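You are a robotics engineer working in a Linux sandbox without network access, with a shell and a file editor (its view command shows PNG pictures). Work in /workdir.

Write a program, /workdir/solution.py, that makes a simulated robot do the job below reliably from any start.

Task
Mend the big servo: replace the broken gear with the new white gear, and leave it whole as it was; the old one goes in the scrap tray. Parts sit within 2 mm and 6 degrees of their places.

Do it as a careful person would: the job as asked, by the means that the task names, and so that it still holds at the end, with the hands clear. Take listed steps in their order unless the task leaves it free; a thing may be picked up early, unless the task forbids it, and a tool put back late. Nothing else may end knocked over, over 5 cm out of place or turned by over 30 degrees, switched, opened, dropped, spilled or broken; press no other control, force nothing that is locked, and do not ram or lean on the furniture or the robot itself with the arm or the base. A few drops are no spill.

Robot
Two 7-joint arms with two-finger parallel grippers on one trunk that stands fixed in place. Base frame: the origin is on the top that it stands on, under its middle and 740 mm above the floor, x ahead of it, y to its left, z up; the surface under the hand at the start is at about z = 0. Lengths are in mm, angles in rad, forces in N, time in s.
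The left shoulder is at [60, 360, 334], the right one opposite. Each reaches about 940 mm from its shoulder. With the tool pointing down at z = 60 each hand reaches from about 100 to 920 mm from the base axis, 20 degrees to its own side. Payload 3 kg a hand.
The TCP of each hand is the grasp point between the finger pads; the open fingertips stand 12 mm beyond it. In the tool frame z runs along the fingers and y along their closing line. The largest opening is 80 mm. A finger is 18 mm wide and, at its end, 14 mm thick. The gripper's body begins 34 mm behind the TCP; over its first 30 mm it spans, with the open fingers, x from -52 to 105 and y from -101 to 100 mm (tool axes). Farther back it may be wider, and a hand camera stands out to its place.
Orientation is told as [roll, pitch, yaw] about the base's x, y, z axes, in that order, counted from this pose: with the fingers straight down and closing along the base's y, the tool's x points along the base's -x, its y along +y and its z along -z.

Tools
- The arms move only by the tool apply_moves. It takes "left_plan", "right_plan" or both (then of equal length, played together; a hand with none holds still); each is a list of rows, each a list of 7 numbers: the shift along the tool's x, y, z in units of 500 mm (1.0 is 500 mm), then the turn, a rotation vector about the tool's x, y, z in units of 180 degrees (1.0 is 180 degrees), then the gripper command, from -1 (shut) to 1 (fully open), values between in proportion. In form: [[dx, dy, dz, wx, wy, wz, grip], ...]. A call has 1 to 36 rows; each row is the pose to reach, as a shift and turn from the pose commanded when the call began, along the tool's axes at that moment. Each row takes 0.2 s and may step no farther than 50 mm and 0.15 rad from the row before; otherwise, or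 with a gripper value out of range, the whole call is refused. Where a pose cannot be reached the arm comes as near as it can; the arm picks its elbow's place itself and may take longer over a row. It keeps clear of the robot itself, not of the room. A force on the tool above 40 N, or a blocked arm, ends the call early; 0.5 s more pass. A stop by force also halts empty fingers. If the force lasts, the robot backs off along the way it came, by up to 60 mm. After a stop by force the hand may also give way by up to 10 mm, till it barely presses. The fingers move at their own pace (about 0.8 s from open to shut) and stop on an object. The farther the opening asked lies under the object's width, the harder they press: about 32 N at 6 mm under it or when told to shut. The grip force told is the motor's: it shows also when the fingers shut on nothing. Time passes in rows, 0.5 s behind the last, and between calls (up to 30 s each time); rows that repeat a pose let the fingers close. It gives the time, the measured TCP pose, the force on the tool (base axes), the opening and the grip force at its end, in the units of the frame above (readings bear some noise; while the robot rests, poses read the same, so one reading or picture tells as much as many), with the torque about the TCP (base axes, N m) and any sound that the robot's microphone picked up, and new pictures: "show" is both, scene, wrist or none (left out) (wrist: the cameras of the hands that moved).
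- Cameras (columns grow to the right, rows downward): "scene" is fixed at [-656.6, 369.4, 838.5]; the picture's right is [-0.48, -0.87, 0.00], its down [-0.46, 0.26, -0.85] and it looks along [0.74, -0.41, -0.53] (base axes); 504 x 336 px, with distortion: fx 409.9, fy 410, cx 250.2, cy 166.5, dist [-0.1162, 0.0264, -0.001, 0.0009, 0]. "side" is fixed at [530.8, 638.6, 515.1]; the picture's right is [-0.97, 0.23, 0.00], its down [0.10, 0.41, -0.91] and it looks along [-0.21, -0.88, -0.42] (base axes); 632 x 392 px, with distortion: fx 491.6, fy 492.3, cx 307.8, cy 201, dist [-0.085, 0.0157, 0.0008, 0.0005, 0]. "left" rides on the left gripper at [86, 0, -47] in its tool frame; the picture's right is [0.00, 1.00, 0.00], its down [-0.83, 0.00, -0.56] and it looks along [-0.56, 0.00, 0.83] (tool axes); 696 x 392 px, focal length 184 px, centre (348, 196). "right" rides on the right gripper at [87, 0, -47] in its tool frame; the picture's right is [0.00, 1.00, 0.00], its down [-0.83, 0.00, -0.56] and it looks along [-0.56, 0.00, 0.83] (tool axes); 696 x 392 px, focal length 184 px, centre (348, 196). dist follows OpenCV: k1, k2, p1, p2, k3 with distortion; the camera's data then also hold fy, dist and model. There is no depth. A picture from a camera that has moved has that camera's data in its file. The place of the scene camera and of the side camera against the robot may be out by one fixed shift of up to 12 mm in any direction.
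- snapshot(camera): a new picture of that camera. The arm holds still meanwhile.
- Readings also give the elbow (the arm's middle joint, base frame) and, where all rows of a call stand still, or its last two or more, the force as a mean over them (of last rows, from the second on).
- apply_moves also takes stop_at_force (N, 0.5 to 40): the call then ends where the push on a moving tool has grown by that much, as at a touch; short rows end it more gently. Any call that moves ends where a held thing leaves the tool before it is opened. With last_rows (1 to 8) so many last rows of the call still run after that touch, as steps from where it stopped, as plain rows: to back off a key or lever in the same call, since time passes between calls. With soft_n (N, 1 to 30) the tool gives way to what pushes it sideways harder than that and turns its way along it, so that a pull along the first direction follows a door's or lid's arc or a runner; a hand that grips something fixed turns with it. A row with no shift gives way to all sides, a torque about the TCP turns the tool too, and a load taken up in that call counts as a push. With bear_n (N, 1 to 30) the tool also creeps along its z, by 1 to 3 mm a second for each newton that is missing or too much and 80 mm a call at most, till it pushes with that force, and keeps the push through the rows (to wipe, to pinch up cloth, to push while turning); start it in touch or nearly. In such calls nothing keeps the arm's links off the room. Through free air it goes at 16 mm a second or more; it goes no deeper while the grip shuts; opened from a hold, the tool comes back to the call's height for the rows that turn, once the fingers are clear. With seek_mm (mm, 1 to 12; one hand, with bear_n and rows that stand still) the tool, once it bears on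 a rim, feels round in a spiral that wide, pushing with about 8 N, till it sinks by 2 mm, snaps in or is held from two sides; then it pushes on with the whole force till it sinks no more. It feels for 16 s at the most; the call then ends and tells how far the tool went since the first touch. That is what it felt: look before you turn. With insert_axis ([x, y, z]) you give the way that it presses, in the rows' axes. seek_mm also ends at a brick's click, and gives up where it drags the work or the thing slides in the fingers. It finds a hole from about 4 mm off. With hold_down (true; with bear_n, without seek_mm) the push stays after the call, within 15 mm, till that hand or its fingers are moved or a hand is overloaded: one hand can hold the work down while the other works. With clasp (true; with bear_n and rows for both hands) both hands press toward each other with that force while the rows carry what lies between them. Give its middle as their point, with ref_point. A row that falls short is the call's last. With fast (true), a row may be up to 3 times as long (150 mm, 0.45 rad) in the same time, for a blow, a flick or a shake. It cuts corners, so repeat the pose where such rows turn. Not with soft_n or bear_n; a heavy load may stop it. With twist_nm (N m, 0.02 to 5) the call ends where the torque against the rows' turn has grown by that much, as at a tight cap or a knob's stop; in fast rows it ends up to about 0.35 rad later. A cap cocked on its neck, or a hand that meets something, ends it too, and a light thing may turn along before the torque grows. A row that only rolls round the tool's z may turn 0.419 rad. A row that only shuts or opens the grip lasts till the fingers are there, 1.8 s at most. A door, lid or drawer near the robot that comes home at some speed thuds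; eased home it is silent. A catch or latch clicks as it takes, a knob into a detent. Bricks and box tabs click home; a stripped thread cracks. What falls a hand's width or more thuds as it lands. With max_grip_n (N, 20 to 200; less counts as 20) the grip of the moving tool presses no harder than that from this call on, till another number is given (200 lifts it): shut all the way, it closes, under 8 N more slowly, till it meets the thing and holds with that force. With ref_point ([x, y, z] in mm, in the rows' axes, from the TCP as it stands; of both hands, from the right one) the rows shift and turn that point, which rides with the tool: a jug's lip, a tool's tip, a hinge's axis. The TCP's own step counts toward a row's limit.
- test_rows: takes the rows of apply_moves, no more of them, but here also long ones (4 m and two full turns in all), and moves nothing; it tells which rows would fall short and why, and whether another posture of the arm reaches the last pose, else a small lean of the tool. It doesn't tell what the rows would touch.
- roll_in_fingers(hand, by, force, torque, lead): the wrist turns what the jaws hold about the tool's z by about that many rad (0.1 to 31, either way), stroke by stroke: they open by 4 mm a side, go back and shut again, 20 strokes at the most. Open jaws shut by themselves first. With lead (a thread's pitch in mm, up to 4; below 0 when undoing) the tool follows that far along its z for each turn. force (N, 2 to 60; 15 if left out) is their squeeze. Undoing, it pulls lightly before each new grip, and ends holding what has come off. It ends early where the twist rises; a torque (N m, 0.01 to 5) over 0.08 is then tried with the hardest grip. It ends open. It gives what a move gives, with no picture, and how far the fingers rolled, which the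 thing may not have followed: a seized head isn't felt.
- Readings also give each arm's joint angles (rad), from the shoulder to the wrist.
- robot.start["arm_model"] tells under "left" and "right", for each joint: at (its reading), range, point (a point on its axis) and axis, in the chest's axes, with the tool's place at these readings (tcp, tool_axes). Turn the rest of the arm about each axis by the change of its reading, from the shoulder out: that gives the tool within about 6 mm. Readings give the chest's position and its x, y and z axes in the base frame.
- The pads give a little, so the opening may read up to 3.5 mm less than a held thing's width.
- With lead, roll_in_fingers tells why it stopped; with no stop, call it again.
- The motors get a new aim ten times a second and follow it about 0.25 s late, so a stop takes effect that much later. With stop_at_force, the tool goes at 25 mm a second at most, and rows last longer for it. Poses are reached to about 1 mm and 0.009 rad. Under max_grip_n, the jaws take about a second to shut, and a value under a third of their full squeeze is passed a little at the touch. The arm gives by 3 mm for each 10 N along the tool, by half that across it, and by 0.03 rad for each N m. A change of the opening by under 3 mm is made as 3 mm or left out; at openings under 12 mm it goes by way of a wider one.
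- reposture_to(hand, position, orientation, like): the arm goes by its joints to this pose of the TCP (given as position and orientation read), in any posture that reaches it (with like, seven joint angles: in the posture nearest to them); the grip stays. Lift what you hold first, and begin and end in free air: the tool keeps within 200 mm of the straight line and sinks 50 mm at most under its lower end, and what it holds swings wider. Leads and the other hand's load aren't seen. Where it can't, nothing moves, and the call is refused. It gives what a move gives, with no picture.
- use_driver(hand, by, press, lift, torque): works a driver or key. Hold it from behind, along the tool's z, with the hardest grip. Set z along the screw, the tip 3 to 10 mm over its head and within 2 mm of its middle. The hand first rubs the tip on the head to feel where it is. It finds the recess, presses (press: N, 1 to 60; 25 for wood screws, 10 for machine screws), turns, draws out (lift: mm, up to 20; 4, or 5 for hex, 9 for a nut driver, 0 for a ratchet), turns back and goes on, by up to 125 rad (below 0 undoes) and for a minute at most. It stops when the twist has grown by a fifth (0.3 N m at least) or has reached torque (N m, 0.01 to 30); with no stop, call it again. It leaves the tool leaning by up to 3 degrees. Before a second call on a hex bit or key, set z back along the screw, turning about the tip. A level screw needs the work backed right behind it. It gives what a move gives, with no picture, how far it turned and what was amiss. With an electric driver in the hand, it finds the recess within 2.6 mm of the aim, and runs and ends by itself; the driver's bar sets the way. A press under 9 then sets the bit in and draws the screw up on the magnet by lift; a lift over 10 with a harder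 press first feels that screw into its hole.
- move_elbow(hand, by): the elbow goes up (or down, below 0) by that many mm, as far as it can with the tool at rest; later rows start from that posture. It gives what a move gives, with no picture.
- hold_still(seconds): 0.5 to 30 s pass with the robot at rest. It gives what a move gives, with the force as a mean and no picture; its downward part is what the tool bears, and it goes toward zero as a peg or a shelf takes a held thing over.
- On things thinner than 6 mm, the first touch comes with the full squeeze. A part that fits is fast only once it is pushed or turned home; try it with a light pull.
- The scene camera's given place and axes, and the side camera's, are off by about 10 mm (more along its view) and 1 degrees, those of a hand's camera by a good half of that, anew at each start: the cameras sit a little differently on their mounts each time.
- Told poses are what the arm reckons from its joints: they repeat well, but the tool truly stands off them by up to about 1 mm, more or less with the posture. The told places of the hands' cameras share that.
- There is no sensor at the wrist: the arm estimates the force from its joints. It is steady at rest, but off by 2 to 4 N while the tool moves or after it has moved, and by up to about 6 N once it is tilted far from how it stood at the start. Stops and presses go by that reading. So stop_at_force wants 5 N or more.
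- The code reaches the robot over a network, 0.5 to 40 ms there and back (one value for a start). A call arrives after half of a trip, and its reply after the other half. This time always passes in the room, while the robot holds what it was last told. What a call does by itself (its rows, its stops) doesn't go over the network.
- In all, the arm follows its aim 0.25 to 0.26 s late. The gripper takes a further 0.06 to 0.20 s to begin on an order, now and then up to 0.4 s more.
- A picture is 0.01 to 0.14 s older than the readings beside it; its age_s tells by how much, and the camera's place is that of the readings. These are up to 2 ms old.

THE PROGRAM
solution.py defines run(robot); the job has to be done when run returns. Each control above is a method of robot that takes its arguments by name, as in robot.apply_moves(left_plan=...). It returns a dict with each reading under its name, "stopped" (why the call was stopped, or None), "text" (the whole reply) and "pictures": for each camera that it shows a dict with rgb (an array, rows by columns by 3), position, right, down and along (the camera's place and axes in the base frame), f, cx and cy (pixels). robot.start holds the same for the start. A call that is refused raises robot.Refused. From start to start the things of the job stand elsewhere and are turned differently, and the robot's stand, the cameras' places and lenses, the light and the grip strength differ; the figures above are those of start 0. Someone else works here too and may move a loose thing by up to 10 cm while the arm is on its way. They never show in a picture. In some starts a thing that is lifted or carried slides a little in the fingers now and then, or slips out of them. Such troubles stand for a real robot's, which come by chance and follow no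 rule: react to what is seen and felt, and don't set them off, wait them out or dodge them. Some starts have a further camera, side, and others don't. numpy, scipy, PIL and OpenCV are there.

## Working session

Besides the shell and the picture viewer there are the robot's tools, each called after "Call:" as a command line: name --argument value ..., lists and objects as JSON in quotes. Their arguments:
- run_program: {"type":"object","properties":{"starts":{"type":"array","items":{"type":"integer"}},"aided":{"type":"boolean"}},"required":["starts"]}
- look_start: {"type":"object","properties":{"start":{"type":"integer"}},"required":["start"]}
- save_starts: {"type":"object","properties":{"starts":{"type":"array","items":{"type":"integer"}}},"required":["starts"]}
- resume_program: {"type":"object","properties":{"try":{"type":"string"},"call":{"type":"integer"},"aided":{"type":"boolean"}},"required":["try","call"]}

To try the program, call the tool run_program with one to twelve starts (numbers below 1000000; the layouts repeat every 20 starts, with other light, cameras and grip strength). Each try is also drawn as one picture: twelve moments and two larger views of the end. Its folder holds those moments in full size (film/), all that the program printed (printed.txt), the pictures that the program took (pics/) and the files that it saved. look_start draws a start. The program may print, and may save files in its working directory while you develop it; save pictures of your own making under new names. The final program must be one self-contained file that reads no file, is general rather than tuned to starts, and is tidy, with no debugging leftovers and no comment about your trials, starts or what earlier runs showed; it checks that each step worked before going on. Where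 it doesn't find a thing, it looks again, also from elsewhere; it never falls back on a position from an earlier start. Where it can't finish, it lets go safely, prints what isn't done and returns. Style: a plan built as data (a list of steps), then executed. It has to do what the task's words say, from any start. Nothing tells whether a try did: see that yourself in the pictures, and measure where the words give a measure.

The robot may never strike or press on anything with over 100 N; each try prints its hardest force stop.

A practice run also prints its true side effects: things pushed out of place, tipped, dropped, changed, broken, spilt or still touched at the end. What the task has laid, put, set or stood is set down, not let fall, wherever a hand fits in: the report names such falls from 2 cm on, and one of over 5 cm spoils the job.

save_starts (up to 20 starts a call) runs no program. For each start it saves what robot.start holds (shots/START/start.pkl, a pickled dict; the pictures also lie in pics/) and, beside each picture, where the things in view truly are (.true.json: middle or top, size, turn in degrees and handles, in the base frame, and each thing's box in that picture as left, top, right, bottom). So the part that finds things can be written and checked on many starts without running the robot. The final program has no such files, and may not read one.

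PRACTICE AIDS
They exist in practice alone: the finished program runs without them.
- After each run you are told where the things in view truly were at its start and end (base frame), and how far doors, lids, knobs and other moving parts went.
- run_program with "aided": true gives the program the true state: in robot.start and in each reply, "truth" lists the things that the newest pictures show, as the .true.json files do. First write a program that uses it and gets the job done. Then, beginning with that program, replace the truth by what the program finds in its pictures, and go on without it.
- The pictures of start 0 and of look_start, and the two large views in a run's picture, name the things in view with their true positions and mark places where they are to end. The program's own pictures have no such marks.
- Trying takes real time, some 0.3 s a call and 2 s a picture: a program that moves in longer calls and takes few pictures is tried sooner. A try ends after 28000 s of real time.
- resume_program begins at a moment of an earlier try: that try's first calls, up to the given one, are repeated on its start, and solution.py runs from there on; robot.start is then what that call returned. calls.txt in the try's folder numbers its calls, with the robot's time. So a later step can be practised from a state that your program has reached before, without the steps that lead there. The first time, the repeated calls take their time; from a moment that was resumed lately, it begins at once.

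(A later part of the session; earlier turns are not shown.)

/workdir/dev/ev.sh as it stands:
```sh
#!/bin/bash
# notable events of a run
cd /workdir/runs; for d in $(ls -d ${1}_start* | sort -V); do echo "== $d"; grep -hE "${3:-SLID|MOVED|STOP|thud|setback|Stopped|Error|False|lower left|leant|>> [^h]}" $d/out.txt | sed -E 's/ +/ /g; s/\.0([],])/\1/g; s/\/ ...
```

```bash
cd /workdir && sed -n 1,330p src/e_job.py
```

```text
# ---------------------------------------------------------------- the job

OVERVIEW_HEIGHT = LEAFLET_HEIGHT + FINGERTIP + 15
OVERVIEWS = [(400, -130, math.pi / 2), (300, -30, 0.0), (250, 90, 0.0), (290, 200, math.pi / 2)]    # x, y, yaw
OVERVIEW_SHIFTS = [(0, 0), (-30, 35), (25, -25)]     # for looking again from elsewhere
OTHER = {"left": "right", "right": "left"}
HOVER = 35.0        # over a grip; this clears any loose part
LOW_CARRY = 135.0   # a height of the tool that lifts any part over the servo

# Looks at the disc that fix the camera's mount: turn of the wrist, and where the disc lies in the tool's axes.
MOUNT_LOOKS = [(0, (65, 0, 80)), (0, (45, 45, 35)), (1.0, (70, -30, 45)), (1.0, (0, 0, 28)), (0, (0, 0, 28)),
               (0, (45, -45, 35)), (-1.2, (0, 0, 28)), (-1.2, (70, 30, 45)), (0, (87, 0, 45))]
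SWINGS = (0, 0.5, -0.5, 1.0, -1.0, 1.6, -1.6, 2.1, -2.1, 2.6, -2.6, math.pi)
FEELS = ((0, 0), (0.9, 0), (-0.9, 0), (0, 0.9), (0, -0.9), (1.9, 0), (-1.9, 0))    # round a pin, along and across
LEANS = (0.45, -0.25, 0.7)
# Grips on a toppled part, each with the tool's turn, its lean and how unwelcome it is; the later ones only move it.
TOPPLED_GRIPS = [(SWINGING, 0, -0.25, 0), (SWINGING, math.pi, 0.7, 0), (SWINGING, 0, 0, 2),
                 *((grip, half, lean, cost + 10 * abs(lean)) for grip, cost in ((LENGTHWISE, 30), (EDGEWISE, 60))
                   for half in (0, math.pi) for lean in (0, *LEANS))]
LOOKS = ((0, 0.2), (0.45, 0.1), (0.2, -0.2), (0.45, -0.3), (0, 0.6))    # lean of the tool, slant of the line of sight


class Job:
    def __init__(self, robot):
        self.hands = {side: Hand(robot, side) for side in ("right", "left")}
        self.hand = self.hands["right"]
        self.parts = make_parts()
        self.fixed = {"robot": ROBOT}
        self.servo = self.tray = self.mat = self.leaflet = self.bare = self.working_yaw = None
        self.hold = None
        self.shifts = itertools.cycle(OVERVIEW_SHIFTS)

    # -------- getting about

    def others(self, *parts):
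        """All but the given parts, as far as it is known where they lie."""
        return [other for other in self.parts.values() if other.pose is not None and other not in parts]

    def obstacles(self, but=None):
        lying = self.others(but, self.hold and self.hold.part)
        return np.vstack([*self.fixed.values(), *(placed(part.shape, part.pose) for part in lying)])

    def room(self, points, aim):
        return clearance(points, aim, self.hand.opening, self.hold)

    def route(self, *stops):
        """Aims from the hand by way of some stops to the last one, no higher than they have to be to clear things."""
        hand, points = self.hand, self.obstacles()
        start, goal = hand.aim, stops[-1]
        lowest = min(start[0][Z], goal[0][Z])
        stops = [(np.r_[position[:2], lowest], axes) for position, axes in (start, *stops)]
        aims = stops[:1] + [aim for leg in itertools.pairwise(stops) for aim in hand.path(*leg, 25.0)]
        needs = np.array([next((lift for lift in range(0, 300, 8) if self.room(points, raised(aim, lift)) > ROOM), 300)
                          for aim in aims], float)
        needs = np.maximum(needs, np.maximum(np.r_[needs[1:], 0], np.r_[0, needs[:-1]]))
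        needs[[0, -1]] = np.maximum(needs[[0, -1]], [start[0][Z] - lowest, goal[0][Z] - lowest])
        index = np.arange(len(aims))
        aims = [raised(aim, (needs - 25 * np.abs(index - i)).max()) for i, aim in enumerate(aims)]
        return hand.path(start, aims[0], 25.0) + aims[1:] + hand.path(aims[-1], goal, 25.0)

    def routes(self, goal):
        """The direct route, after one nearer the shoulder if that keeps a load lower; then one that turns the hand
        over the servo, where it has room."""
        direct = self.route(goal)
        if self.hold and top_of(direct) > LOW_CARRY:
            nearer = self.route(*(self.hand.drawn_in(direct[len(direct) * i // 10]) for i in (3, 7)), goal)
            if top_of(nearer) < top_of(direct) - 20:
                yield nearer
        yield direct
        if self.servo is not None:
            middle = self.servo[:3] + [30, 30, 0]
            yield self.route(*((middle, pointing(yaw_of(aim[1]))) for aim in (self.hand.aim, goal)), goal)

    def way(self, *goals):
        """A route that the arm can follow to the first goal and on through the others, or None."""
        hand = self.hand
        if not all(hand.comfortable(goal) for goal in goals):
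            return None
        onward = [aim for leg in itertools.pairwise(goals) for aim in hand.path(*leg, 25.0)]
        leaflet = self.fixed.get("leaflet", ())
        return next((aims for aims in self.routes(goals[0]) if hand.reaches(aims + onward, leaflet)), None)

    def can_sink_to(self, aim):
        return self.way(raised(aim, HOVER), aim) is not None

    def go(self, goal):
        arrived = self.hand.travel(self.way(goal) or list(self.routes(goal))[-1])
        self.check_hold()
        if not arrived:
            raise Setback(f"the {self.hand.side} hand was stopped on its way")

    def use(self, side):
        if self.hand.side != side:
            self.rest()
            self.hand = self.hands[side]

    def rest(self):
        self.go(self.hand.resting)

    def natural_yaw(self, part, pose):
        """The yaw at which the right hand takes a part that lies so, to put it back turned as it was."""
        return self.working_yaw + pose[YAW] - part.home[YAW]

    # -------- learning the bench

    def survey(self):
        for hand in self.hands.values():
            hand.mount = np.zeros(6)
            hand.rise(max(0, OVERVIEW_HEIGHT - hand.aim[0][Z]))
        self.hand = self.hands["left"]
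        self.use("right")
        shift = np.array([*next(self.shifts), OVERVIEW_HEIGHT])
        views = [self.look_from((shift + [x, y, 0], pointing(yaw))) for x, y, yaw in OVERVIEWS]
        self.find_servo(views)
        self.learn_mount(views)
        self.mat, self.bare = find_mat(views), bare_reach(views)
        if self.mat is None or not self.find_tray(views):
            raise Setback("the mat or the tray is not in sight")
        self.fixed["mat"] = placed(MAT, self.mat)
        self.fixed["clutter"] = self.clutter(views)

    def in_the_open(self, points, shadow=0.0):
        """Which points of the table are not behind the leaflet, nor in a shadow that widens behind it."""
        x, y, _ = np.moveaxis((points - self.leaflet[:3]) @ axes_of(self.leaflet), -1, 0)
        return (x < -4) | (np.abs(y) > LEAFLET_WIDTH / 2 + shadow * x)

    def place_leaflet(self, views):
        self.leaflet = find_leaflet(views)
        if self.leaflet is None:
            raise Setback("the leaflet is not in sight")
        self.fixed["leaflet"] = placed(LEAFLET, self.leaflet)

    def tinted(self, view, tint, least, most):
        return patches((tint.strength(view.sample(TABLE)) > 0) & self.in_the_open(TABLE, 1.2), least, most)[:1]

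    def find_servo(self, views):
        disc = self.parts["disc"]
        self.place_leaflet(views)
        spots = [view.in_line(patch.mean(0), disc.seat + 8) for view in views
                 for patch in self.tinted(view, RED, 900, 3500)]
        if len(spots) < 2:
            raise Setback("the servo is not in sight")
        guess = level_pose(*np.median(spots, 0)[:2], disc.seat)
        self.place_servo(views, fit_mount(self.hand, sightings(views, DISC, guess, RED, 25), DISC, guess)[0])
        self.place_leaflet(views)

    def place_servo(self, views, disc_pose):
        disc, cover = self.parts["disc"], self.parts["cover"]
        x, y = disc_pose[:2]
        self.servo = level_pose(x, y, yaw=heading(views, cover, level_pose(x, y, cover.seat)))
        self.fixed["servo"], self.working_yaw = placed(CASE, self.servo), self.hand.across(self.servo)
        for part in self.parts.values():
            part.home = level_pose(*placed(np.array([part.pin, 0, part.seat]), self.servo), self.servo[YAW])
            if part is disc:
                part.home[YAW] = heading(views, disc, part.home)
            if part.seated:
                part.pose = part.home

    def learn_mount(self, overviews):
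        hand, pose = self.hand, self.parts["disc"].pose
        seen, views, misfit = sightings(overviews, DISC, pose, RED, 25), [], math.inf
        for swing, offset in MOUNT_LOOKS:
            axes = pointing(self.working_yaw + swing)
            goal = pose[:3] + 10 * UP - axes @ offset, axes
            if self.room(self.obstacles(), goal) > ROOM and self.way(goal):
                views.append(self.look_from(goal))
                seen += sightings(views[-1:], DISC, pose, RED, 35)
                pose, misfit = fit_mount(hand, seen, DISC, pose)
        if len(views) < 3 or len(seen) < 5 or misfit > 1:
            raise Setback("the camera does not get a clear sight of the disc")
        self.place_servo(views, pose)

    def find_tray(self, views):
        found = [patch for view in views for patch in self.tinted(view, ORANGE, 4000, 16000)]
        guess = box_round(max(found, key=len)) if found else None
        seen = sightings(views, TRAY, guess, ORANGE, 15) if found else []
        if seen:
            self.tray = min((fit_pose(seen, TRAY, guess + level_pose(0, 0, yaw=yaw), (X, Y, YAW))
                             for yaw in (0, math.pi / 2)), key=lambda fit: fit[1])[0]
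            self.fixed["tray"] = placed(TRAY_WALL, self.tray)
        return bool(seen)

    def clutter(self, views):
        """Points over whatever else stands on the table, and over its unmapped end."""
        known = cKDTree(np.vstack([points[:, :2] for name, points in self.fixed.items() if name != "clutter"]))
        shown = sum(view.sample(TABLE).min(-1) > 0 for view in views) > 2
        strange = shown & (self.bare == 0) & self.in_the_open(TABLE, 0.8) & (known.query(TABLE[..., :2])[0] > 40)
        strange = cv2.dilate(strange.astype(np.uint8), np.ones((15, 15))) > 0
        beyond = lattice(TABLE[::8, 0, X], TABLE[0, -1, Y] + np.arange(0, 120, 16), 0)
        return np.vstack([TABLE[::5, ::5][strange[::5, ::5]], beyond]) + CLUTTER_HEIGHT * UP

    def find_new(self, name):
        part = self.parts[name]
        part.pose = level_pose(*self.mat[:2], MAT_TOP, part.home[YAW])
        self.locate(part, expected=False)

    # -------- finding parts

    def look_from(self, aim):
        self.go(aim)
        return self.hand.look()

    def look_down(self, point, yaw, heights, shifts=(0,)):
        """Views from over a point, shifted sideways; none if the hand cannot get there."""
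        points = np.vstack([self.obstacles(), ROBOT + 300 * UP])
        for (lean, slant), height, swing in itertools.product(LOOKS, heights, SWINGS):
            axes = pointing(yaw + swing, lean)
            camera = point + turn(z=yaw + swing) @ [-slant * height, 0, height]
            goals = [(camera + axes @ ([0, shift * height, 0] - CAMERA), axes) for shift in shifts]
            if all(self.room(points, goal) > ROOM for goal in goals) and self.way(*goals):
                try:
                    return [self.look_from(goal) for goal in goals]
                except Setback:
                    if self.hand.reply["stopped"]:
                        raise
                    self.recover()  # the arm only fell short; another aim may do
        return []

    def inspect(self, part, guess, swing=0.0):
        """Look closely where a part may lie. True if it is there; its pose is then known."""
        for _ in range(2):
            top = guess[:3] + part.marks[-1].height * UP
            views = self.look_down(top, self.natural_yaw(part, guess) + swing, (95, 120, 150), (-0.22, 0.22))
            found = views and measure(views, part, guess)
            if not found or any(np.linalg.norm(other.pose[:3] - found[0][:3]) < 12
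                                for other in self.others(part) if not other.seated):
                return False
            part.pose, part.upturned = found
            if not part.tilted:     # it cannot lie deeper than what bears it
                part.pose[Z] = max(part.pose[Z], MAT_TOP * within(part.pose[:3], self.mat, MAT_SIZE) - 0.3)
            if np.linalg.norm(part.pose[:3] - guess[:3]) < 7:
                break
            guess = part.pose
        return True

    def sits(self, part):
        """Whether a part shows on its pin, turned as it was."""
        mark = part.marks[0]
        middle = part.home[:3] + mark.height * UP
        views = self.look_down(middle, self.working_yaw, (95, 120, 150))
        if not views or (part.pattern and abs(wrap(heading(views, part, part.home) - part.home[YAW])) > 0.08):
            return False
        point, score = views[0].find_mark(mark, part.weights, middle, 6)
        return score > 0.5 and np.linalg.norm(point - middle) < 2

    def search(self, part, reach, swing):
        """Look over the table further and further round where a part was last. True once it is found."""
        last = part.pose[:3] * [1, 1, 0]
        ruled_out = [other.pose[:3] + other.marks[-1].height * UP for other in self.others(part)]
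        places = grid_round(last, reach, 70).reshape(-1, 3)
        places = places[(places == places.clip(TABLE[0, 0], TABLE[-1, -1])).all(1) & self.in_the_open(places, 1.2)]
        for place in sorted(places, key=lambda place: np.linalg.norm(place - last)):
            for view in self.look_down(place, self.working_yaw + swing, (110, 150, 180, 210)):
                areas = [(place + z * UP, 160) for z in (0, MAT_TOP + 2)]
                if np.linalg.norm(place[:2] - self.servo[:2]) < 130:
                    areas += [(self.servo[:3] + z * UP, 75) for z in range(24, 90, 8)]
                score, guess = max((likeliest(view, part, *area, ruled_out) for area in areas), key=lambda fit: fit[0])
                scrapped = part.name == "white gear" and within(guess[:3], self.tray, TRAY_FLOOR_SIZE)
                if score > 0.65 and self.in_the_open(guess[:3]) and not scrapped:
                    if self.inspect(part, guess, swing):
                        return True
                    ruled_out.append(guess[:3] + part.marks[-1].height * UP)
        return False

    def toppled_fits(self, part, point, reach):
        """Scores and poses of a part on its side round a point, the best first."""
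        point = np.r_[point[:2], TOPPLED_HEIGHT + MAT_TOP * within(point, self.mat, MAT_SIZE)]
        views = [view for swing in (0, 1.5)
                 for view in self.look_down(point, self.working_yaw + swing, (95, 120, 150), (-0.22, 0.22))]
        middles = grid_round(point, reach, 35).reshape(-1, 3) if views else []
        return sorted((likeliest_toppled(views, part, middle) for middle in middles), key=lambda fit: -fit[0])

    def find_toppled(self, part):
        """Look whether a part lies on its side near where it was last. True if so; its pose is then known."""
        for _, guess in self.toppled_fits(part, part.pose[:3], 70)[:3]:
            for score, pose in self.toppled_fits(part, guess[:3], 0):
                if score > 0.27:
                    part.pose = pose
                    return True
        return False

    def locate(self, part, expected=True):
        """Find a loose part: back on its pin, where it was last, near that place, or farther off from another side."""
        self.use("right")
        self.hand.set_jaws(WIDEST)
        if np.linalg.norm(part.pose[:2] - part.home[:2]) < 40 and self.sits(part):
            part.pose, part.seated = part.home, True
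        elif not ((expected and self.inspect(part, part.pose)) or self.search(part, 140, 0.0)
                  or (part.solids and self.find_toppled(part)) or self.search(part, 280, -math.pi / 2)):
            raise Trouble(f"the {part.name} is not to be found")

    # -------- holding

    def check_hold(self):
        if self.hold and self.hand.width < 0.4 * self.hold.grip.width:
            part, under = self.hold.part, self.hold.pose_at(self.hand.aim)
            part.pose, self.hold = level_pose(*under[:2], yaw=under[YAW]), None
            raise Setback(f"the {part.name} slipped from the fingers")

    def ways_to_hold(self, part, leans):
        """Grips on a loose part, each with the tool's yaw and lean and with how unwelcome it is."""
        if part.tilted:
            level = math.atan2(part.pose[TILT_Y], part.pose[TILT_X]) + math.pi / 2
            if part.toppled:
                return [(grip, level + half + grip.skew + skew, lean, 3 * abs(skew) + cost)
                        for grip, half, lean, cost in TOPPLED_GRIPS for skew in (0, 0.25, -0.25)]
            return [(WHEEL, level + half + skew, 0, 3 * abs(skew))
                    for half in (0, math.pi) for skew in np.arange(-2, 3) / 4]
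        grips = [UPTURNED_WHEEL if part.upturned and part.grip is PINION else part.grip, *part.other_grips]
        return [(grip, self.natural_yaw(part, part.pose) + grip.skew + skew, lean,
                 0.5 * abs(skew) + 30 * abs(lean) + 4 * (grip in part.other_grips))
                for grip in grips for lean in leans
                for skew in np.radians(np.arange(-180, 180, 180 if part.boxy else 15 if lean else 7.5))]

    def choose_grip(self, part, leans):
        """The grip, aim and opening that leave the hand most room round a part; None if it cannot get at it."""
        if part.seated:
            point = placed(np.array([part.grip.along, 0, part.grip.height]), part.pose)
            return part.grip, (point, pointing(self.hand.across(self.servo))), part.grip.width + 12
        points, options = self.obstacles(but=part), []
        points = points[np.linalg.norm(points[:, :2] - part.pose[:2], axis=1) < 300]
        for grip, yaw, lean, cost in self.ways_to_hold(part, leans):
            tip = placed(np.array([grip.along, 0, grip.up]), part.pose)
            tip[Z] = max(part.pose[Z] + grip.height - FINGERTIP, 2)
            axes = pointing(yaw, lean)
            aim = tip + 2.5 * abs(lean) * UP - axes @ [max(-15 * lean, -4.5), 0, FINGERTIP], axes
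            higher = points[points[:, Z] > tip[Z] - 0.5]
            room, gap = max((min(clearance(higher, aim, grip.width + 2 * gap), gap), gap)
                            for gap in (16 if part.askew else 6, 4))
            if room > 0 and not (grip is SWINGING and clearance(higher, half_righted(part, aim), grip.width) < 2):
```

```bash
cd /workdir && sed -n 331,600p src/e_job.py
```

```text
                options.append((cost - room, grip, aim, grip.width + 2 * gap))
        options.sort(key=lambda option: option[0])
        return next(((grip, aim, opening) for _, grip, aim, opening in options if self.can_sink_to(aim)), None)

    def take(self, part, grip, aim, opening):
        """Close on a part and lift it clear."""
        hand = self.hand
        lift = part.entry + 10 - part.seat if part.seated else HOVER
        part.seated = False     # so it is looked for if this fails
        self.go(raised(aim, HOVER))
        hand.set_jaws(opening)
        if not (hand.move(raised(aim, 14), 5.0, stop_at_force=10) and hand.settle(raised(aim, 12))
                and hand.lower(aim[0][Z]) < 2):
            raise Setback(f"the fingers do not get round the {part.name}")
        hand.set_jaws(0)
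        if not -2.5 < hand.width - grip.width < (9 if part.askew else 2.5):
            raise Setback(f"the fingers missed the {part.name}")
        self.hold = Hold(part, grip, hand)
        if hand.move(half_righted(part, hand.aim) if grip is SWINGING else raised(hand.aim, 4), 1.5):
            hand.rise(lift - 4, step=6)
        self.check_hold()

    def turn_over(self):
        """Pass the held part to the other hand, which takes it from the far side and so the right way up."""
        giver, taker, hold = self.hand, self.hands[OTHER[self.hand.side]], self.hold
        self.go(giver.hanging)
        taker.set_jaws(hold.grip.width + 20)
        if giver.tip_to(giver.facing):
            goal = giver.position + giver.axes @ [hold.offset[X], 0, FINGERTIP + 1], taker.facing[1]
            if taker.tip_to(backed(goal, 50)) and taker.move(backed(goal, 25), 8.0) and taker.settle(backed(goal, 24)) \
                    and taker.move(backed(taker.aim, -24), 4.0, stop_at_force=10):
                taker.set_jaws(0)
            hold.part.upturned = abs(taker.width - hold.grip.width) > 2.5
            self.hand, leaver = (giver, taker) if hold.part.upturned else (taker, giver)
            leaver.set_jaws(hold.grip.width + 20)
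            leaver.move(backed(leaver.aim, 50), 10.0)
            leaver.tip_to(leaver.resting)
        self.hand.tip_to(self.hand.hanging)
        self.check_hold()

    def can_seat(self):
        """Whether the wrist can turn what it holds the right way round for the servo."""
        part = self.hold.part
        return not part.boxy or self.hand.comfortable(self.hold.aim_for(part.home))

    def fetch(self, part, side="right"):
        """End with a part upright in the given hand; the other hand brings it within reach if need be."""
        for _ in range(4):
            if not part.seated:
                self.locate(part)
            for leans, helper in itertools.product(((0,), LEANS), (side, OTHER[side])):
                self.use(helper)
                choice = self.choose_grip(part, leans)
                if choice:
                    break
            else:
                raise Setback(f"no hand gets at the {part.name}")
            self.take(part, *choice)
            if helper == side and not self.hold.makeshift and self.can_seat():
                return
            self.shun(part.pose)
            if part.upturned and abs(self.hold.lean) < 0.1:
                self.turn_over()
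            self.set_down(self.free_spot(self.hands[side]))
        raise Setback(f"the {part.name} does not come to lie level within reach")

    def let_go(self, pose):
        part, width = self.hold.part, self.hold.grip.width
        part.pose, self.hold = pose, None
        self.hand.set_jaws(width + 9)
        self.hand.rise(HOVER)

    def free_spot(self, *hands):
        """An aim that puts the held part on the bare table, well within reach and with room round it."""
        hand, hold, right = self.hand, self.hold, self.hands["right"]
        points = np.vstack([self.obstacles(), *(placed(part.shape, part.home) for part in self.parts.values())])
        tall, size = points[points[:, Z] > 40], np.ptp(hold.part.shape[:, X]) / 2
        sides = self.fixed["leaflet"][np.abs(LEAFLET[:, Y]) > LEAFLET_WIDTH / 2]
        spots, bare = TABLE[::10, ::10], self.bare[::10, ::10] - size
        usable = (bare > 8) & self.in_the_open(spots, 1.2) & ~within(spots, self.mat, MAT_SIZE)
        options = []
        for spot, plain in zip(spots[usable], bare[usable]):
            apart, from_tall, from_sides = (np.linalg.norm(near[:, :2] - spot[:2], axis=1).min() - size
                                            for near in (points, tall, sides))
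            leeway = min(each.leeway(spot) for each in (hand, right, *hands))
            from_left_arm = np.linalg.norm(spot[:2] - self.hands["left"].shoulder)
            ease = min(80, from_tall - 30, 2 * from_sides - 170, leeway - 35, spot[X] - 100, from_left_arm - 190)
            cramp = max(20 - plain, 25 - apart, 30 - from_tall, 30 - leeway)
            cost = 0.07 * np.linalg.norm(spot[:2] - hand.position[:2]) - ease - min(apart, 45) + 200 * (cramp > 0)
            if cramp < 15:
                options += [(cost + 8 * abs(swing), spot, swing) for swing in SWINGS]
        for _, spot, swing in sorted(options, key=lambda option: option[0]):
            pose = level_pose(*spot, hold.part.home[YAW] + swing)
            pose[:3] = placed(np.array([-hold.part.grip.along, 0, 0]), pose)
            position, axes = hold.aim_for(pose)
            aim = np.r_[position[:2], max(hold.height, FINGERTIP + 0.7)], axes
            again = spot + hold.part.grip.height * UP, pointing(self.natural_yaw(hold.part, pose))
            if right.comfortable(again) and min(clearance(tall, each, WIDEST) for each in (aim, again)) > ROOM \
                    and self.room(points, aim) > 2 and self.can_sink_to(aim):
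                return aim
        raise Trouble(f"there is no free spot for the {hold.part.name}")

    def shun(self, pose):
        """Set nothing down near this place any more."""
        self.bare[np.linalg.norm(TABLE[..., :2] - pose[:2], axis=-1) < 50] = 0

    def set_down(self, aim):
        hand = self.hand
        self.go(raised(aim, HOVER))
        hand.move(raised(aim, 9), 5.0, stop_at_force=10)
        self.check_hold()
        left = hand.position[Z] - aim[0][Z]
        if left < 12:
            left = hand.lower(aim[0][Z])
        self.check_hold()
        pose = self.hold.pose_at((hand.position, hand.axes))
        if left > 6 and abs(left - self.hold.early) > 2:    # as early as before: it has slid in the fingers
            self.hold.early = left
            self.shun(pose)
            raise Setback(f"something is in the way of the {self.hold.part.name}")
        self.let_go(pose)

    def recover(self):
        """After a setback: get the fingers clear, and empty."""
        hand = self.hand
        if self.hold is None:
            hand.set_jaws(max(hand.opening, hand.width + 14))
        hand.rise(40, step=8)
        hand.raise_elbow()
        self.check_hold()
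        if self.hold:
            self.set_down(self.free_spot())

    def unload(self):
        """Where no free spot was found: let what is held down on whatever lies under it."""
        if self.hold:
            self.hand.lower(self.hold.height)
            self.let_go(self.hold.pose_at(self.hand.aim))

    # -------- the steps

    def take_off(self, name):
        part = self.parts[name]
        self.fetch(part)
        self.set_down(self.free_spot())
        self.locate(part)
        if part.seated:
            raise Setback(f"the {name} is still on the servo")

    def tray_aims(self, part, hand):
        """The aims at which a hand puts a part in the tray, those with most room first."""
        points = self.obstacles(but=part)
        aims = [(point, pointing(self.tray[YAW] + yaw)) for yaw in np.radians(np.arange(0, 360, 15))
                for point in placed(lattice((0, -12, 12), (0, -8, 8), TRAY_FLOOR + part.grip.height), self.tray)]
        rooms = [(clearance(points, aim, part.grip.width + 9), aim) for aim in aims
                 if hand.comfortable(aim) and hand.leeway(aim[0]) > 25]
        return [aim for room, aim in sorted(rooms, key=lambda option: -option[0]) if room > 5]

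    def in_tray(self, part):
        """Look where the tray stands, and whether a part lies in it."""
        self.use("right")
        self.hand.set_jaws(WIDEST)
        looks = (self.look_down(self.tray[:3], self.working_yaw + swing, (170, 200), (-0.15, 0.15))
                 for swing in (0, 1.5, -1.5))
        if not any(self.find_tray(views) for views in looks):
            raise Setback("the tray is not in sight")
        if part.seated:
            return False
        self.locate(part)
        return within(part.pose[:3], self.tray, TRAY_FLOOR_SIZE)

    def scrap(self, name):
        part = self.parts[name]
        if self.in_tray(part):
            return
        self.fetch(part, "right" if self.tray_aims(part, self.hand) else "left")
        aim = next((aim for aim in self.tray_aims(part, self.hand) if self.can_sink_to(aim)), None)
        if aim is None:
            raise Setback("the hand does not reach into the tray")
        self.set_down(aim)
        if not self.in_tray(part):
            raise Setback(f"the {name} is not in the tray")

    def put_on(self, name):
        part, hand = self.parts[name], self.hands["right"]
        self.fetch(part)
        aim = self.hold.aim_for(part.home)
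        if not part.boxy and (part.pattern is None or not self.can_sink_to(aim)):
            axes = pointing(self.working_yaw)
            aim = part.home[:3] - axes @ self.hold.offset, axes
        over = raised(aim, part.entry - part.seat + 5)
        self.go(raised(over, 10))
        self.feel_on(part, aim, over)
        hand.relax()
        self.check_hold()
        self.let_go(part.home)
        hand.set_jaws(WIDEST)
        part.seated = self.sits(part)
        if not part.seated:
            raise Setback(f"the {name} does not sit in its place")

    def feel_on(self, part, aim, over):
        """Lower the held part on its pin, a little to one side or the other where it catches."""
        hand, stops = self.hand, []
        hand.heard = ""
        for along, across in FEELS:
            hand.settle((over[0] + axes_of(self.servo) @ [along, across, 0], over[1]))
            self.check_hold()
            left = hand.lower(aim[0][Z] + (1.5 if part.snaps else 0.3))
            # A part that has slid in the fingers comes home early, but at the same height each time.
            slid = left < min(6.5, part.entry - part.seat - 3) and any(abs(left - stop) < 0.6 for stop in stops)
            if (left < 3.5 or slid) and (not part.snaps or self.press_home()):
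                return
            stops.append(left)
            hand.rise(over[0][Z] - hand.position[Z], step=5)
            self.check_hold()
        raise Setback(f"the {part.name} does not go on its pin")

    def press_home(self):
        hand = self.hand
        for _ in range(12):
            if "snap" in hand.heard or hand.force[Z] > 32 or not hand.rise(-1.2, step=0.6):
                break
        return "snap" in hand.heard


PLAN = [
    ("survey the bench", Job.survey),
    ("find the white gear", Job.find_new, "white gear"),
    ("take the disc off", Job.take_off, "disc"),
    ("take the cover off", Job.take_off, "cover"),
    ("take the output gear off", Job.take_off, "output gear"),
    ("take the brass gear off", Job.take_off, "brass gear"),
    ("put the broken gear in the tray", Job.scrap, "broken gear"),
    ("put the white gear on", Job.put_on, "white gear"),
    ("put the brass gear back", Job.put_on, "brass gear"),
    ("put the output gear back", Job.put_on, "output gear"),
    ("put the cover back", Job.put_on, "cover"),
    ("put the disc back", Job.put_on, "disc"),
    ("see that the broken gear is still in the tray", Job.scrap, "broken gear"),
    ("clear the hands", Job.rest),
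]
TRIES = 6


def insist(job, step, arguments):
    """Do a step, and again after each setback."""
    for attempt in range(TRIES):
        try:
            if attempt:
                job.recover()
            return step(job, *arguments)
        except Setback as setback:
            print("setback:", setback)
    raise Trouble("too many setbacks")


def run(robot):
    job = Job(robot)
    for index, (title, step, *arguments) in enumerate(PLAN):
        try:
            insist(job, step, arguments)
        except Exception as trouble:    # whatever the cause, end with the hands empty and clear
            print(f"Stopped: {trouble}. Not done:", "; ".join(title for title, *_ in PLAN[index:]))
            for last_step in (job.recover, job.unload, job.rest):
                    last_step()
            return
    print("The servo is mended.")
```

```bash
cd /workdir && cat dev/topple.py; cat dev/g.sh dev/f.sh dev/e.sh; ls runs | grep 053
```

```text
# ======== practice: let the output gear fall on its side ========
import random
_take_off = Job.take_off
DONE = []
def take_off(self, name):
    _take_off(self, name)
    if name != 'output gear' or DONE: return
    DONE.append(1); hand = self.hand; part = self.parts[name]
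    rnd = random.Random(int(self.rec.start['pictures']['right']['rgb'].sum()))
    choice = self.choose_grip(part, (-0.4,))
    if not choice: key('  >> no grip'); return
    self.take(part, *choice)
    for k in range(1500):
        s = 30 + k / 8
        goal = part.pose[:3] * [1, 1, 0] + [rnd.uniform(-s, s), rnd.uniform(-s, s), 42], pointing(rnd.uniform(-3.14, 3.14), 1.1)
        if np.linalg.norm(goal[0][:2] - self.servo[:2]) > FAR and self.in_the_open(goal[0], 1.2) and self.room(self.obstacles(), goal) > ROOM and self.way(goal): break
    else: key('  >> no tipping aim'); raise Trouble('none')
    self.go(goal); hand.set_jaws(24); hand.play([hand.aim] * 5)
    key('  >> TOPPLED', goal[0].round(), round(math.degrees(yaw_of(goal[1]))))
    if COLLECT:
        self.hold = None; part.pose = level_pose(*goal[0][:2]); hand.rise(40); hand.set_jaws(WIDEST)
        self.look_down(part.pose[:3], self.working_yaw, (110, 150))
        t = self.rec.truth['output gear']
        for swing in (0, 1.5, -1.5):
            self.look_down(np.array(t['centre']), self.working_yaw + swing, (95, 120, 150), (-0.22, 0.22))
        for d in ((40, 0, 0), (0, -45, 0), (-30, 30, 0)):
            self.look_down(np.array(t['centre']) + d, self.working_yaw, (110, 150, 180))
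        t = self.rec.truth['output gear']; key(t['centre'], t['tilt'], self.rec.truth['ball bearing']['centre'])
        builtins.print(*KEY, sep='\n'); PLAN[:] = []; raise Trouble('collected')
    VAR.append(VARS[round(self.tray[X]) % len(VARS)] if VARS else None); key('  >> variant', VAR)
    hand.set_jaws(0); self.check_hold()
VAR = []
_ways = Job.ways_to_hold
def ways_to_hold(self, part, leans):
    ways = _ways(self, part, leans)
    if part.toppled and VAR and VAR[0]: ways = [w for w in ways if w[0] is globals()[VAR[0]]]
    return ways
Job.ways_to_hold = ways_to_hold
def both(j): return [(j.rec.truth[k]['centre'], j.rec.truth[k]['tilt']) for k in ('output gear', 'ball bearing')]
def gname(g): return next((k for k in ('SWINGING', 'EDGEWISE', 'LENGTHWISE') if globals()[k] is g), None)
def took(r, j, p, g, *a):
    if gname(g): VAR[:] = []; key('  >> took', gname(g), j.hand.side, 'lean %.2f' % j.hold.lean, 'w', j.hand.width, both(j))
wrapm(Job, 'take', took)
wrapm(Job, 'find_toppled', lambda r, j, p: key('  >> toppled', r, placed(12 * UP, p.pose).round(), both(j)))
_locate = Job.locate
def locate(self, part, expected=True):
    _locate(self, part, expected)
    if DONE and part.name == 'output gear' and not part.toppled and SHORT:
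        key('  >> upright', both(self)); builtins.print(*KEY, sep='\n'); PLAN[:] = []; raise Trouble('righted')
Job.locate = locate
for i, s in enumerate(PLAN):
    if s[1] is _take_off: PLAN[i] = (s[0], take_off, *s[2:])
COLLECT, SHORT, FAR, VARS = False, True, 170, ("EDGEWISE", "LENGTHWISE")
#!/bin/bash
# dev/g.sh RUN first n : main events
grep -E 'STOP|setback|Stopped|Error|>> [^h]|DROP|Search|inspect|took|lower left [3-9]' /workdir/runs/$1/out.txt | awk -v a=$2 '{n=substr($1,2,length($1)-2)+0} n>=a' | sed -E 's/ +/ /g; s/\(the readings are from after the stop\)//' | cut -c1-${4:-125} | head -${3:-16}
#!/bin/bash
awk -v a=$2 -v b=$3 '{n=substr($1,2,length($1)-2)+0} n>=a&&n<=b' /workdir/runs/$1/out.txt | sed -E 's/ +/ /g' | cut -c1-190 | uniq -f1 | head -${4:-40}
#!/bin/bash
/workdir/dev/ev.sh $1 ${2:-8} 'MOVED.*\] -> .*tilt|STOP|setback|Stopped|Error|inspect.*False|sits.*False|lower left [3-9]|leant|>> [^h]|DROP' | grep -v "ball bearing" | sed -E 's/stopped in row [0-9]+ \((.)[a-z]* hand\): the held thing//' | awk '/^==/{h=$2; next} {if(h){print "== " h; h=""} print}'
053_start363
053_start366
053_start372
053_start373
053_start375
053_start383
```

```bash
cd /workdir && cat dev/hooks.py; for r in runs/053_*; do echo "== $r"; grep -E ">>|setback|Stopped" $r/printed.txt | cut -c1-200 | awk '!s[$0]++' | head -40; done
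```

```text
# ======== practice hooks ========
import pickle, sys, time, traceback, builtins
NAMES = {'disc': 'servo disc', 'cover': 'gear cover'}
LOG = []
STD = ('time:', 'left_', 'right_', 'chest', 'head pan', 'left joints allow', 'right joints allow', 'stops so far', 'hardest press')
OUT = []; KEY = []
def print(*a):
    OUT.append(f'[{len(LOG)}] ' + ' '.join(str(x) for x in a))
def key(*a):
    print(*a); KEY.append(OUT[-1])
class Rec:
    def __init__(s, robot):
        s._r = robot; s.start = robot.start; s.Refused = robot.Refused; s.truth = {}; s.job = None; s.note(robot.start); s.rel = None; s.seen = {}; s.lastheld = {}
    def note(s, r):
        for t in r.get('truth') or []:
            if 'centre' in t: s.truth[t['name']] = t
    def __getattr__(s, name):
        def call(**kw):
            r = getattr(s._r, name)(**kw)
            if name == 'test_rows':
                if 'every row' not in r['text']: print('      test', len(list(kw.values())[0]), r['text'][r['text'].find('(row'):].split(';')[0])
                return r
            old = dict(s.truth); s.note(r); j = s.job; r0 = r
            side = kw.get('hand') or kw.get('camera') or ('left' if 'left_plan' in kw else 'right'); hand = j.hands[side]
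            if name == 'snapshot': r = {**hand.reply, 'stopped': None, **r}
            e = {k: v for k, v in r.items() if k not in ('pictures', 'text')}
            f = sys._getframe(1); st = []
            while f and f.f_code.co_name != 'insist':
                if f.f_code.co_name[0] != '<': st.append(f.f_code.co_name)
                f = f.f_back
            load = j.hold.part.name if j.hold else None
            e.update(call=name, stack=st[::-1], load=load, side=side, mount=hand.mount.copy(), aim=hand.aim,
                     poses={k: None if p.pose is None else p.pose.copy() for k, p in j.parts.items()},
                     homes={k: p.home for k, p in j.parts.items()}, hold=j.hold and (j.hold.offset, j.hold.axes))
            e['pictures'] = {k: {**p, 'rgb': cv2.imencode('.png', p['rgb'])[1]} for k, p in (r.get('pictures') or {}).items()}
            LOG.append(e)
            for l in r['text'].split('\n'):
                if l and not l.startswith(STD) and name not in ('snapshot', 'move_elbow') and not l.startswith('stopped in'): print('   >>', l[:150])
            if name == 'reposture_to' and 0: print('   elbow', r[side + '_elbow'], 'off', (np.array(r[side + '_joint angles']) - kw['like']).round(2), (np.array(r[side + '_position']) - kw['position']).round(1), 'dt %.1f' % (r['time'] - LOG[-2]['time']), 'dev %.1f' % max(np.linalg.norm(hand.arm.skeleton(hand.joints + t * (np.array(r[side + '_joint angles']) - hand.joints))[2][0] - kw['position']) for t in (.3, .5, .7)))
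            if r.get('stopped'): print('   STOP', r['stopped'].split(';')[0][-70:], r[side + '_position'], '/'.join(st[::-1]))
            held = NAMES.get(load, load)
            now = {t['name'] for t in r.get('truth') or []}
            for k, t in s.truth.items():
                if k in old and k != held and s.seen.get(k, 0) > s.lastheld.get(k, -1) and not (k == 'ball bearing' and held == 'output gear'):
                    d = np.array(t['centre']) - old[k]['centre']
                    if np.abs(d).max() > 2 or abs(t['tilt'] - old[k]['tilt']) > 3: print('   MOVED', k, old[k]['centre'], '->', t['centre'], 'tilt', t['tilt'], 'tcp', r[side + '_position'], '/'.join(st[::-1]))
            for k in now: s.seen[k] = len(LOG)
            if held: s.lastheld[held] = len(LOG)
            if held == 'output gear': s.lastheld['ball bearing'] = len(LOG)
            if 'turn_over' in st: s.rel = None
            elif held in now:
                R = Rotation.from_euler('xyz', r[side + '_orientation']).as_matrix() @ TOOL_DOWN
                rel = np.r_[(np.array(s.truth[held]['centre']) - r[side + '_position']) @ R, s.truth[held]['tilt'] / 3]
                if s.rel is None: s.rel = rel
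                if np.abs(rel - s.rel).max() > 1.6:
                    print('   SLID', held, s.rel.round(1), '->', rel.round(1), 'tilt', s.truth[held]['tilt'], 'tcp', r[side + '_position'], 'w', r[side + '_gripper_width'], '/'.join(st[::-1])); s.rel = rel
            elif held is None: s.rel = None
            return r0
        return call
_run, _init = run, Job.__init__
def init(self, robot):
    robot.job = self; self.rec = robot; _init(self, robot)
Job.__init__ = init
def fmt(p): return None if p is None else '(%.1f %.1f %.1f | %.0f %.0f %.1f)' % (*p[:3], *np.degrees(p[3:]))
def wrapm(owner, name, after):
    f = getattr(owner, name) if owner else globals()[name]
    def g(*a, **k):
        r = f(*a, **k); after(r, *a); return r
    g.__code__ = g.__code__.replace(co_name='<w>')
    if owner: setattr(owner, name, g)
    else: globals()[name] = g
def tr(job, part):
    t = job.rec.truth.get(NAMES.get(part.name, part.name))
    if not t: return ''
    c = np.array(t['centre'][:2]) + (17 * np.array([math.cos(math.radians(t['yaw'])), math.sin(math.radians(t['yaw']))]) if part.boxy else 0)
    return 'true (%.0f %.0f %.0f | %d %.0f)' % (*c, t['foot_top_z'][0], t['tilt'], t['yaw'])
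wrapm(Job, 'inspect', lambda r, j, p, g, *a: print('  inspect', p.name, r, fmt(p.pose) if r else 'guess ' + fmt(g), tr(j, p)))
wrapm(Job, 'search', lambda r, j, p, reach, sw: (not r or reach > 200) and print('  >> Search', p.name, reach, r))
wrapm(Job, 'learn_mount', lambda r, j, v: print('  mount', j.hand.mount.round(3), fmt(j.servo), fmt(j.parts['disc'].home)))
wrapm(Job, 'take', lambda r, j, p, *a: print('  took', p.name, j.hand.side, 'w', j.hand.width, j.hold.offset.round(1)))
wrapm(Job, 'let_go', lambda r, j, p: print('  let go', fmt(p)))
wrapm(Job, 'find_tray', lambda r, j, v: print('  tray', r, len(v), fmt(j.tray)))
wrapm(Job, 'sits', lambda r, j, p: print('  sits', p.name, r, tr(j, p)))
wrapm(Hand, 'lower', lambda r, h, z: r and print('  lower left %.1f' % r, h.position, h.force))
wrapm(View, 'find_mark', lambda r, v, m, w, n, reach: reach == 6 and print('  mark', (r[0] - n).round(1), round(r[1], 2)))
_insist = insist
def insist(job, step, arguments):
    print(step.__name__, *arguments)
    try: return _insist(job, step, arguments)
    except Trouble: raise
    except Exception: print('Error', traceback.format_exc()[-900:]); raise
def run(robot):
    rec = Rec(robot); t0 = time.process_time()
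    try: _run(rec)
    except Exception: print(traceback.format_exc()[-900:])
    pickle.dump(LOG, open('log.pkl', 'wb'))
    open('out.txt', 'w').write('\n'.join(OUT) + '\n')
    builtins.print('calls', len(LOG), 'cpu %.0f' % (time.process_time() - t0), 'setbacks', sum('setback:' in l for l in OUT), '|', OUT[-1][-300:])
== runs/053_start363
[160]   >> TOPPLED [ 317. -147.   42.] -54
[160]   >> variant ['EDGEWISE']
[242]   >> toppled True [ 314. -139.    8.] [([313.0, -139.0, 8.0], 117), ([313.0, -138.0, 9.0], 123)]
[259]   >> took EDGEWISE right lean 0.00 w 24.4 [([314.0, -140.0, 43.0], 117), ([318.0, -145.0, 3.0], 180)]
[280]   >> upright [([389.0, -194.0, 8.0], 117), ([318.0, -145.0, 3.0], 180)]
calls 284 cpu 41 setbacks 1 | [280] Stopped: righted. Not done: 
== runs/053_start366
calls 1016 cpu 238 setbacks 7 | 7] Stopped: too many setbacks. Not done: take the output gear off; take the brass gear off; put the broken gear in the tray; put the white gear on; put the brass gear b
== runs/053_start372
[171]   >> upright [([380.0, -220.0, 12.0], 0), ([380.0, -220.0, 8.0], 0)]
calls 175 cpu 9 setbacks 1 | [171] Stopped: righted. Not done: 
== runs/053_start373
[163]   >> TOPPLED [ 468. -351.   42.] 123
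[163]   >> variant ['EDGEWISE']
[217]   >> toppled True [ 472. -359.    8.] [([471.0, -360.0, 8.0], 117), ([472.0, -362.0, 9.0], 123)]
[235]   >> took EDGEWISE right lean -0.00 w 24.3 [([471.0, -360.0, 43.0], 117), ([467.0, -352.0, 3.0], 180)]
[263]   >> upright [([471.0, -305.0, 8.0], 117), ([467.0, -352.0, 3.0], 180)]
calls 265 cpu 31 setbacks 1 | [263] Stopped: righted. Not done: 
== runs/053_start375
calls 739 cpu 173 setbacks 6 | [732]    MOVED white gear [221.0, 236.0, 17.0] -> [221.0, 230.0, 15.0] tilt 24 tcp [234.0, 234.7, 60.4] _run_module_as_main/_run_code/run/run/recover/rise/move/play
== runs/053_start383
[151]   >> TOPPLED [ 327. -151.   42.] -54
[151]   >> variant ['LENGTHWISE']
[234]   >> toppled True [ 326. -144.    8.] [([326.0, -143.0, 8.0], 117), ([325.0, -141.0, 9.0], 124)]
[248]   >> took LENGTHWISE right lean -0.00 w 26.3 [([327.0, -144.0, 43.0], 116), ([328.0, -146.0, 41.0], 130)]
[339]   >> toppled True [ 364. -180.    8.] [([364.0, -180.0, 8.0], 117), ([363.0, -181.0, 9.0], 117)]
[428]   >> toppled True [ 363. -155.    8.] [([362.0, -155.0, 8.0], 118), ([361.0, -154.0, 9.0], 123)]
[446]   >> took SWINGING right lean -0.40 w 24.4 [([363.0, -159.0, 44.0], 92), ([364.0, -161.0, 43.0], 92)]
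[496]   >> upright [([495.0, -324.0, 12.0], 0), ([495.0, -324.0, 8.0], 0)]
calls 498 cpu 104 setbacks 3 | [496] Stopped: righted. Not done: 
```

```bash
cd /workdir && dev/g.sh 053_start375 150 45 170; echo; dev/g.sh 053_start366 150 50 170; echo; dev/g.sh 053_start383 240 20 170
```

```text
[152] inspect output gear False guess (508.6 237.6 0.0 | 0 0 96.5) true (484 226 -13 | 117 -81)
[187] >> Search output gear 140 False
[203] >> toppled True [485. 227. 8.] [([484.0, 226.0, 8.0], 117), ([486.0, 226.0, 9.0], 121)]
[230] setback: the fingers missed the output gear
[241] inspect output gear False guess (493.9 221.4 13.5 | -58 -101 0.0) true (478 224 -13 | 118 -79)
[275] >> Search output gear 140 False
[291] >> toppled True [477. 224. 8.] [([478.0, 224.0, 8.0], 118), ([479.0, 224.0, 9.0], 124)]
[319] took output gear left w 22.2 [1. 0. 5.4]
[319] >> took LENGTHWISE left lean 0.70 w 22.2 [([479.0, 224.0, 40.0], 96), ([478.0, 224.0, 39.0], 95)]
[324] lower left 9.6 [421.5 264. 23.2] [-1.3 0.1 6.3]
[324] setback: something is in the way of the output gear
[332] lower left 9.7 [ 355.6 -319.3 23.3] [0.5 1.2 3. ]
[349] inspect output gear False guess (359.6 -320.6 19.8 | 0 0 90.1) true (358 -328 -13 | 118 10)
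[416] >> Search output gear 140 False
[440] >> toppled True [ 358. -329. 8.] [([358.0, -328.0, 8.0], 118), ([358.0, -327.0, 9.0], 126)]
[463] took output gear right w 26.3 [-1.3 0. 2.4]
[463] >> took LENGTHWISE right lean -0.25 w 26.3 [([357.0, -329.0, 43.0], 118), ([355.0, -334.0, 41.0], 101)]
[469] lower left 6.1 [ 401.4 -360.7 19.4] [-0.7 -0.2 0.3]
[469] setback: something is in the way of the output gear
[479] lower left 6.5 [180.1 181.9 19.5] [-0.2 0.6 1.5]
[488] inspect output gear False guess (179.3 180.2 17.5 | 0 0 90.3) true (179 181 -10 | 107 89)
[555] >> Search output gear 140 False
[602] >> toppled True [239. 231. 14.] [([179.0, 181.0, 10.0], 107), ([184.0, 180.0, 9.0], 92)]
[618] setback: the fingers missed the output gear
[626] inspect output gear False guess (245.1 222.3 19.5 | -95 -69 0.0) true (179 181 -10 | 107 89)
[694] >> Search output gear 140 False
[714] >> toppled True [234. 237. 14.] [([179.0, 181.0, 10.0], 107), ([184.0, 180.0, 9.0], 92)]
[730] setback: the fingers missed the output gear
[730] Stopped: too many setbacks. Not done: take the output gear off; take the brass gear off; put the broken gear in the tray; put the white gear on; put the brass gear 

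[151] setback: the fingers missed the output gear
[161] inspect output gear False guess (253.2 32.5 62.0 | 0 0 90.1) true (158 19 -10 | 117 -154)
[212] >> Search output gear 140 False
[229] >> toppled True [160. 18. 8.] [([158.0, 19.0, 8.0], 117), ([157.0, 19.0, 9.0], 119)]
[244] took output gear right w 24.4 [0.4 0. 6.1]
[244] >> took EDGEWISE right lean 0.45 w 24.4 [([158.0, 16.0, 43.0], 117), ([168.0, 17.0, 3.0], 180)]
[252] lower left 3.5 [ 378.3 -257.3 18.9] [ 0.4 -2.5 1. ]
[259] inspect output gear False guess (379.9 -259.9 13.6 | 0 0 118.8) true (376 -252 -9 | 118 -48)
[341] >> Search output gear 140 False
[357] >> toppled True [ 374. -254. 8.] [([376.0, -252.0, 8.0], 118), ([168.0, 17.0, 3.0], 180)]
[374] took output gear right w 24.4 [1.9 0. 7.6]
[374] >> took SWINGING right lean -0.40 w 24.4 [([373.0, -250.0, 45.0], 90), ([168.0, 17.0, 3.0], 180)]
[393] inspect output gear False guess (380.2 -319.7 13.9 | 0 0 32.8) true (384 -321 0 | 0 151)
[468] >> Search output gear 140 False
[486] >> toppled True [ 387. -322. 8.] [([384.0, -321.0, 12.0], 0), ([168.0, 17.0, 3.0], 180)]
[503] STOP stopped in row 1 (right hand): the held thing left the tool [379.1, -325.3, 17.4] take_off/take_off/fetch/take/move/play
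[503] setback: the output gear slipped from the fingers
[513] inspect output gear False guess (377.6 -325.8 0.0 | 0 0 -17.3) true (394 -324 0 | 0 159)
[573] >> Search output gear 140 False
[590] >> toppled True [ 397. -327. 8.] [([394.0, -324.0, 12.0], 0), ([168.0, 17.0, 3.0], 180)]
[606] >> the right forearm leant on something, up to 78 N
[606] STOP row 1 (right hand): the arm was blocked (forearm on something outside) [388.5, -324.2, 19.1] take_off/take_off/fetch/take/move/play
[606] setback: the output gear slipped from the fingers
[617] inspect output gear False guess (386.3 -324.0 0.0 | 0 0 6.6) true (386 -324 0 | 0 167)
[673] >> Search output gear 140 False
[691] >> toppled True [ 389. -325. 8.] [([386.0, -324.0, 12.0], 0), ([168.0, 17.0, 3.0], 180)]
[709] setback: the fingers missed the output gear
[710] STOP e tool passed its limit at 40 N  [381.0, -328.5, 17.4] recover/set_jaws/play
[723] inspect output gear False guess (379.0 -328.8 13.5 | -36 111 0.0) true (387 -327 0 | 0 169)
[782] >> Search output gear 140 False
[798] >> toppled True [ 390. -329. 8.] [([387.0, -327.0, 12.0], 0), ([168.0, 17.0, 3.0], 180)]
[812] setback: the fingers missed the output gear
[821] inspect output gear False guess (380.0 -332.1 13.5 | -36 111 0.0) true (395 -327 0 | 0 135)
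[892] >> Search output gear 140 False
[908] >> toppled True [ 398. -326. 8.] [([395.0, -327.0, 12.0], 0), ([168.0, 17.0, 3.0], 180)]
[928] >> the right forearm leant on something, up to 83 N
[928] STOP row 1 (right hand): the arm was blocked (forearm on something outside) [390.4, -324.2, 17.7] take_off/take_off/fetch/take/move/play
[928] took output gear right w 24.1 [-1.7 -0. 2.5]
[928] >> took SWINGING right lean 1.10 w 24.1 [([396.0, -324.0, 13.0], 0), ([168.0, 17.0, 3.0], 180)]
[951] inspect output gear False guess (320.5 -200.0 34.1 | 0 0 118.6) true (300 -173 0 | 0 -111)
[992] inspect output gear True (168.2 16.9 -0.3 | 0 0 118.6) true (300 -173 0 | 0 -111)
[1007] setback: the fingers missed the output gear
[1007] Stopped: too many setbacks. Not done: take the output gear off; take the brass gear off; put the broken gear in the tray; put the white gear on; put the brass gear

[248] took output gear right w 26.3 [ 1.6 -0. 1.1]
[248] >> took LENGTHWISE right lean -0.00 w 26.3 [([327.0, -144.0, 43.0], 116), ([328.0, -146.0, 41.0], 130)]
[267] inspect output gear False guess (360.1 -180.4 13.5 | 0 0 90.3) true (364 -180 -13 | 117 104)
[320] >> Search output gear 140 False
[339] >> toppled True [ 364. -180. 8.] [([364.0, -180.0, 8.0], 117), ([363.0, -181.0, 9.0], 117)]
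[342] STOP 4 (right hand): the force on the tool changed by as much as was asked [356.9, -184.5, 43.3] take_off/take_off/fetch/take/move/play
[342] setback: the fingers do not get round the output gear
[353] inspect output gear False guess (354.9 -185.3 13.5 | -58 101 0.0) true (364 -180 -13 | 117 104)
[412] >> Search output gear 140 False
[428] >> toppled True [ 363. -155. 8.] [([362.0, -155.0, 8.0], 118), ([361.0, -154.0, 9.0], 123)]
[446] took output gear right w 24.4 [ 0.6 -0. 8.8]
[446] >> took SWINGING right lean -0.40 w 24.4 [([363.0, -159.0, 44.0], 92), ([364.0, -161.0, 43.0], 92)]
[451] >> the right forearm leant on something, up to 78 N
[451] >> stopped (right hand): the arm was blocked (forearm on something outside); the commanded pose is now the measured one
[451] STOP opped (right hand): the arm was blocked (forearm on something outside) [450.6, -221.6, 52.5] take_off/take_off/fetch/set_down/go/travel/raise_elbow
[452] >> the right forearm leant on something, up to 28 N
[452] STOP row 1 (right hand): the arm was blocked (forearm on something outside) [449.4, -221.1, 52.1] take_off/take_off/fetch/set_down/go/travel/play
[452] setback: the right hand was stopped on its way
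[453] >> the right forearm leant on something, up to 27 N
[453] STOP stopped in row 2 (right hand): the arm was blocked [448.1, -219.2, 55.4] recover/rise/move/play
```

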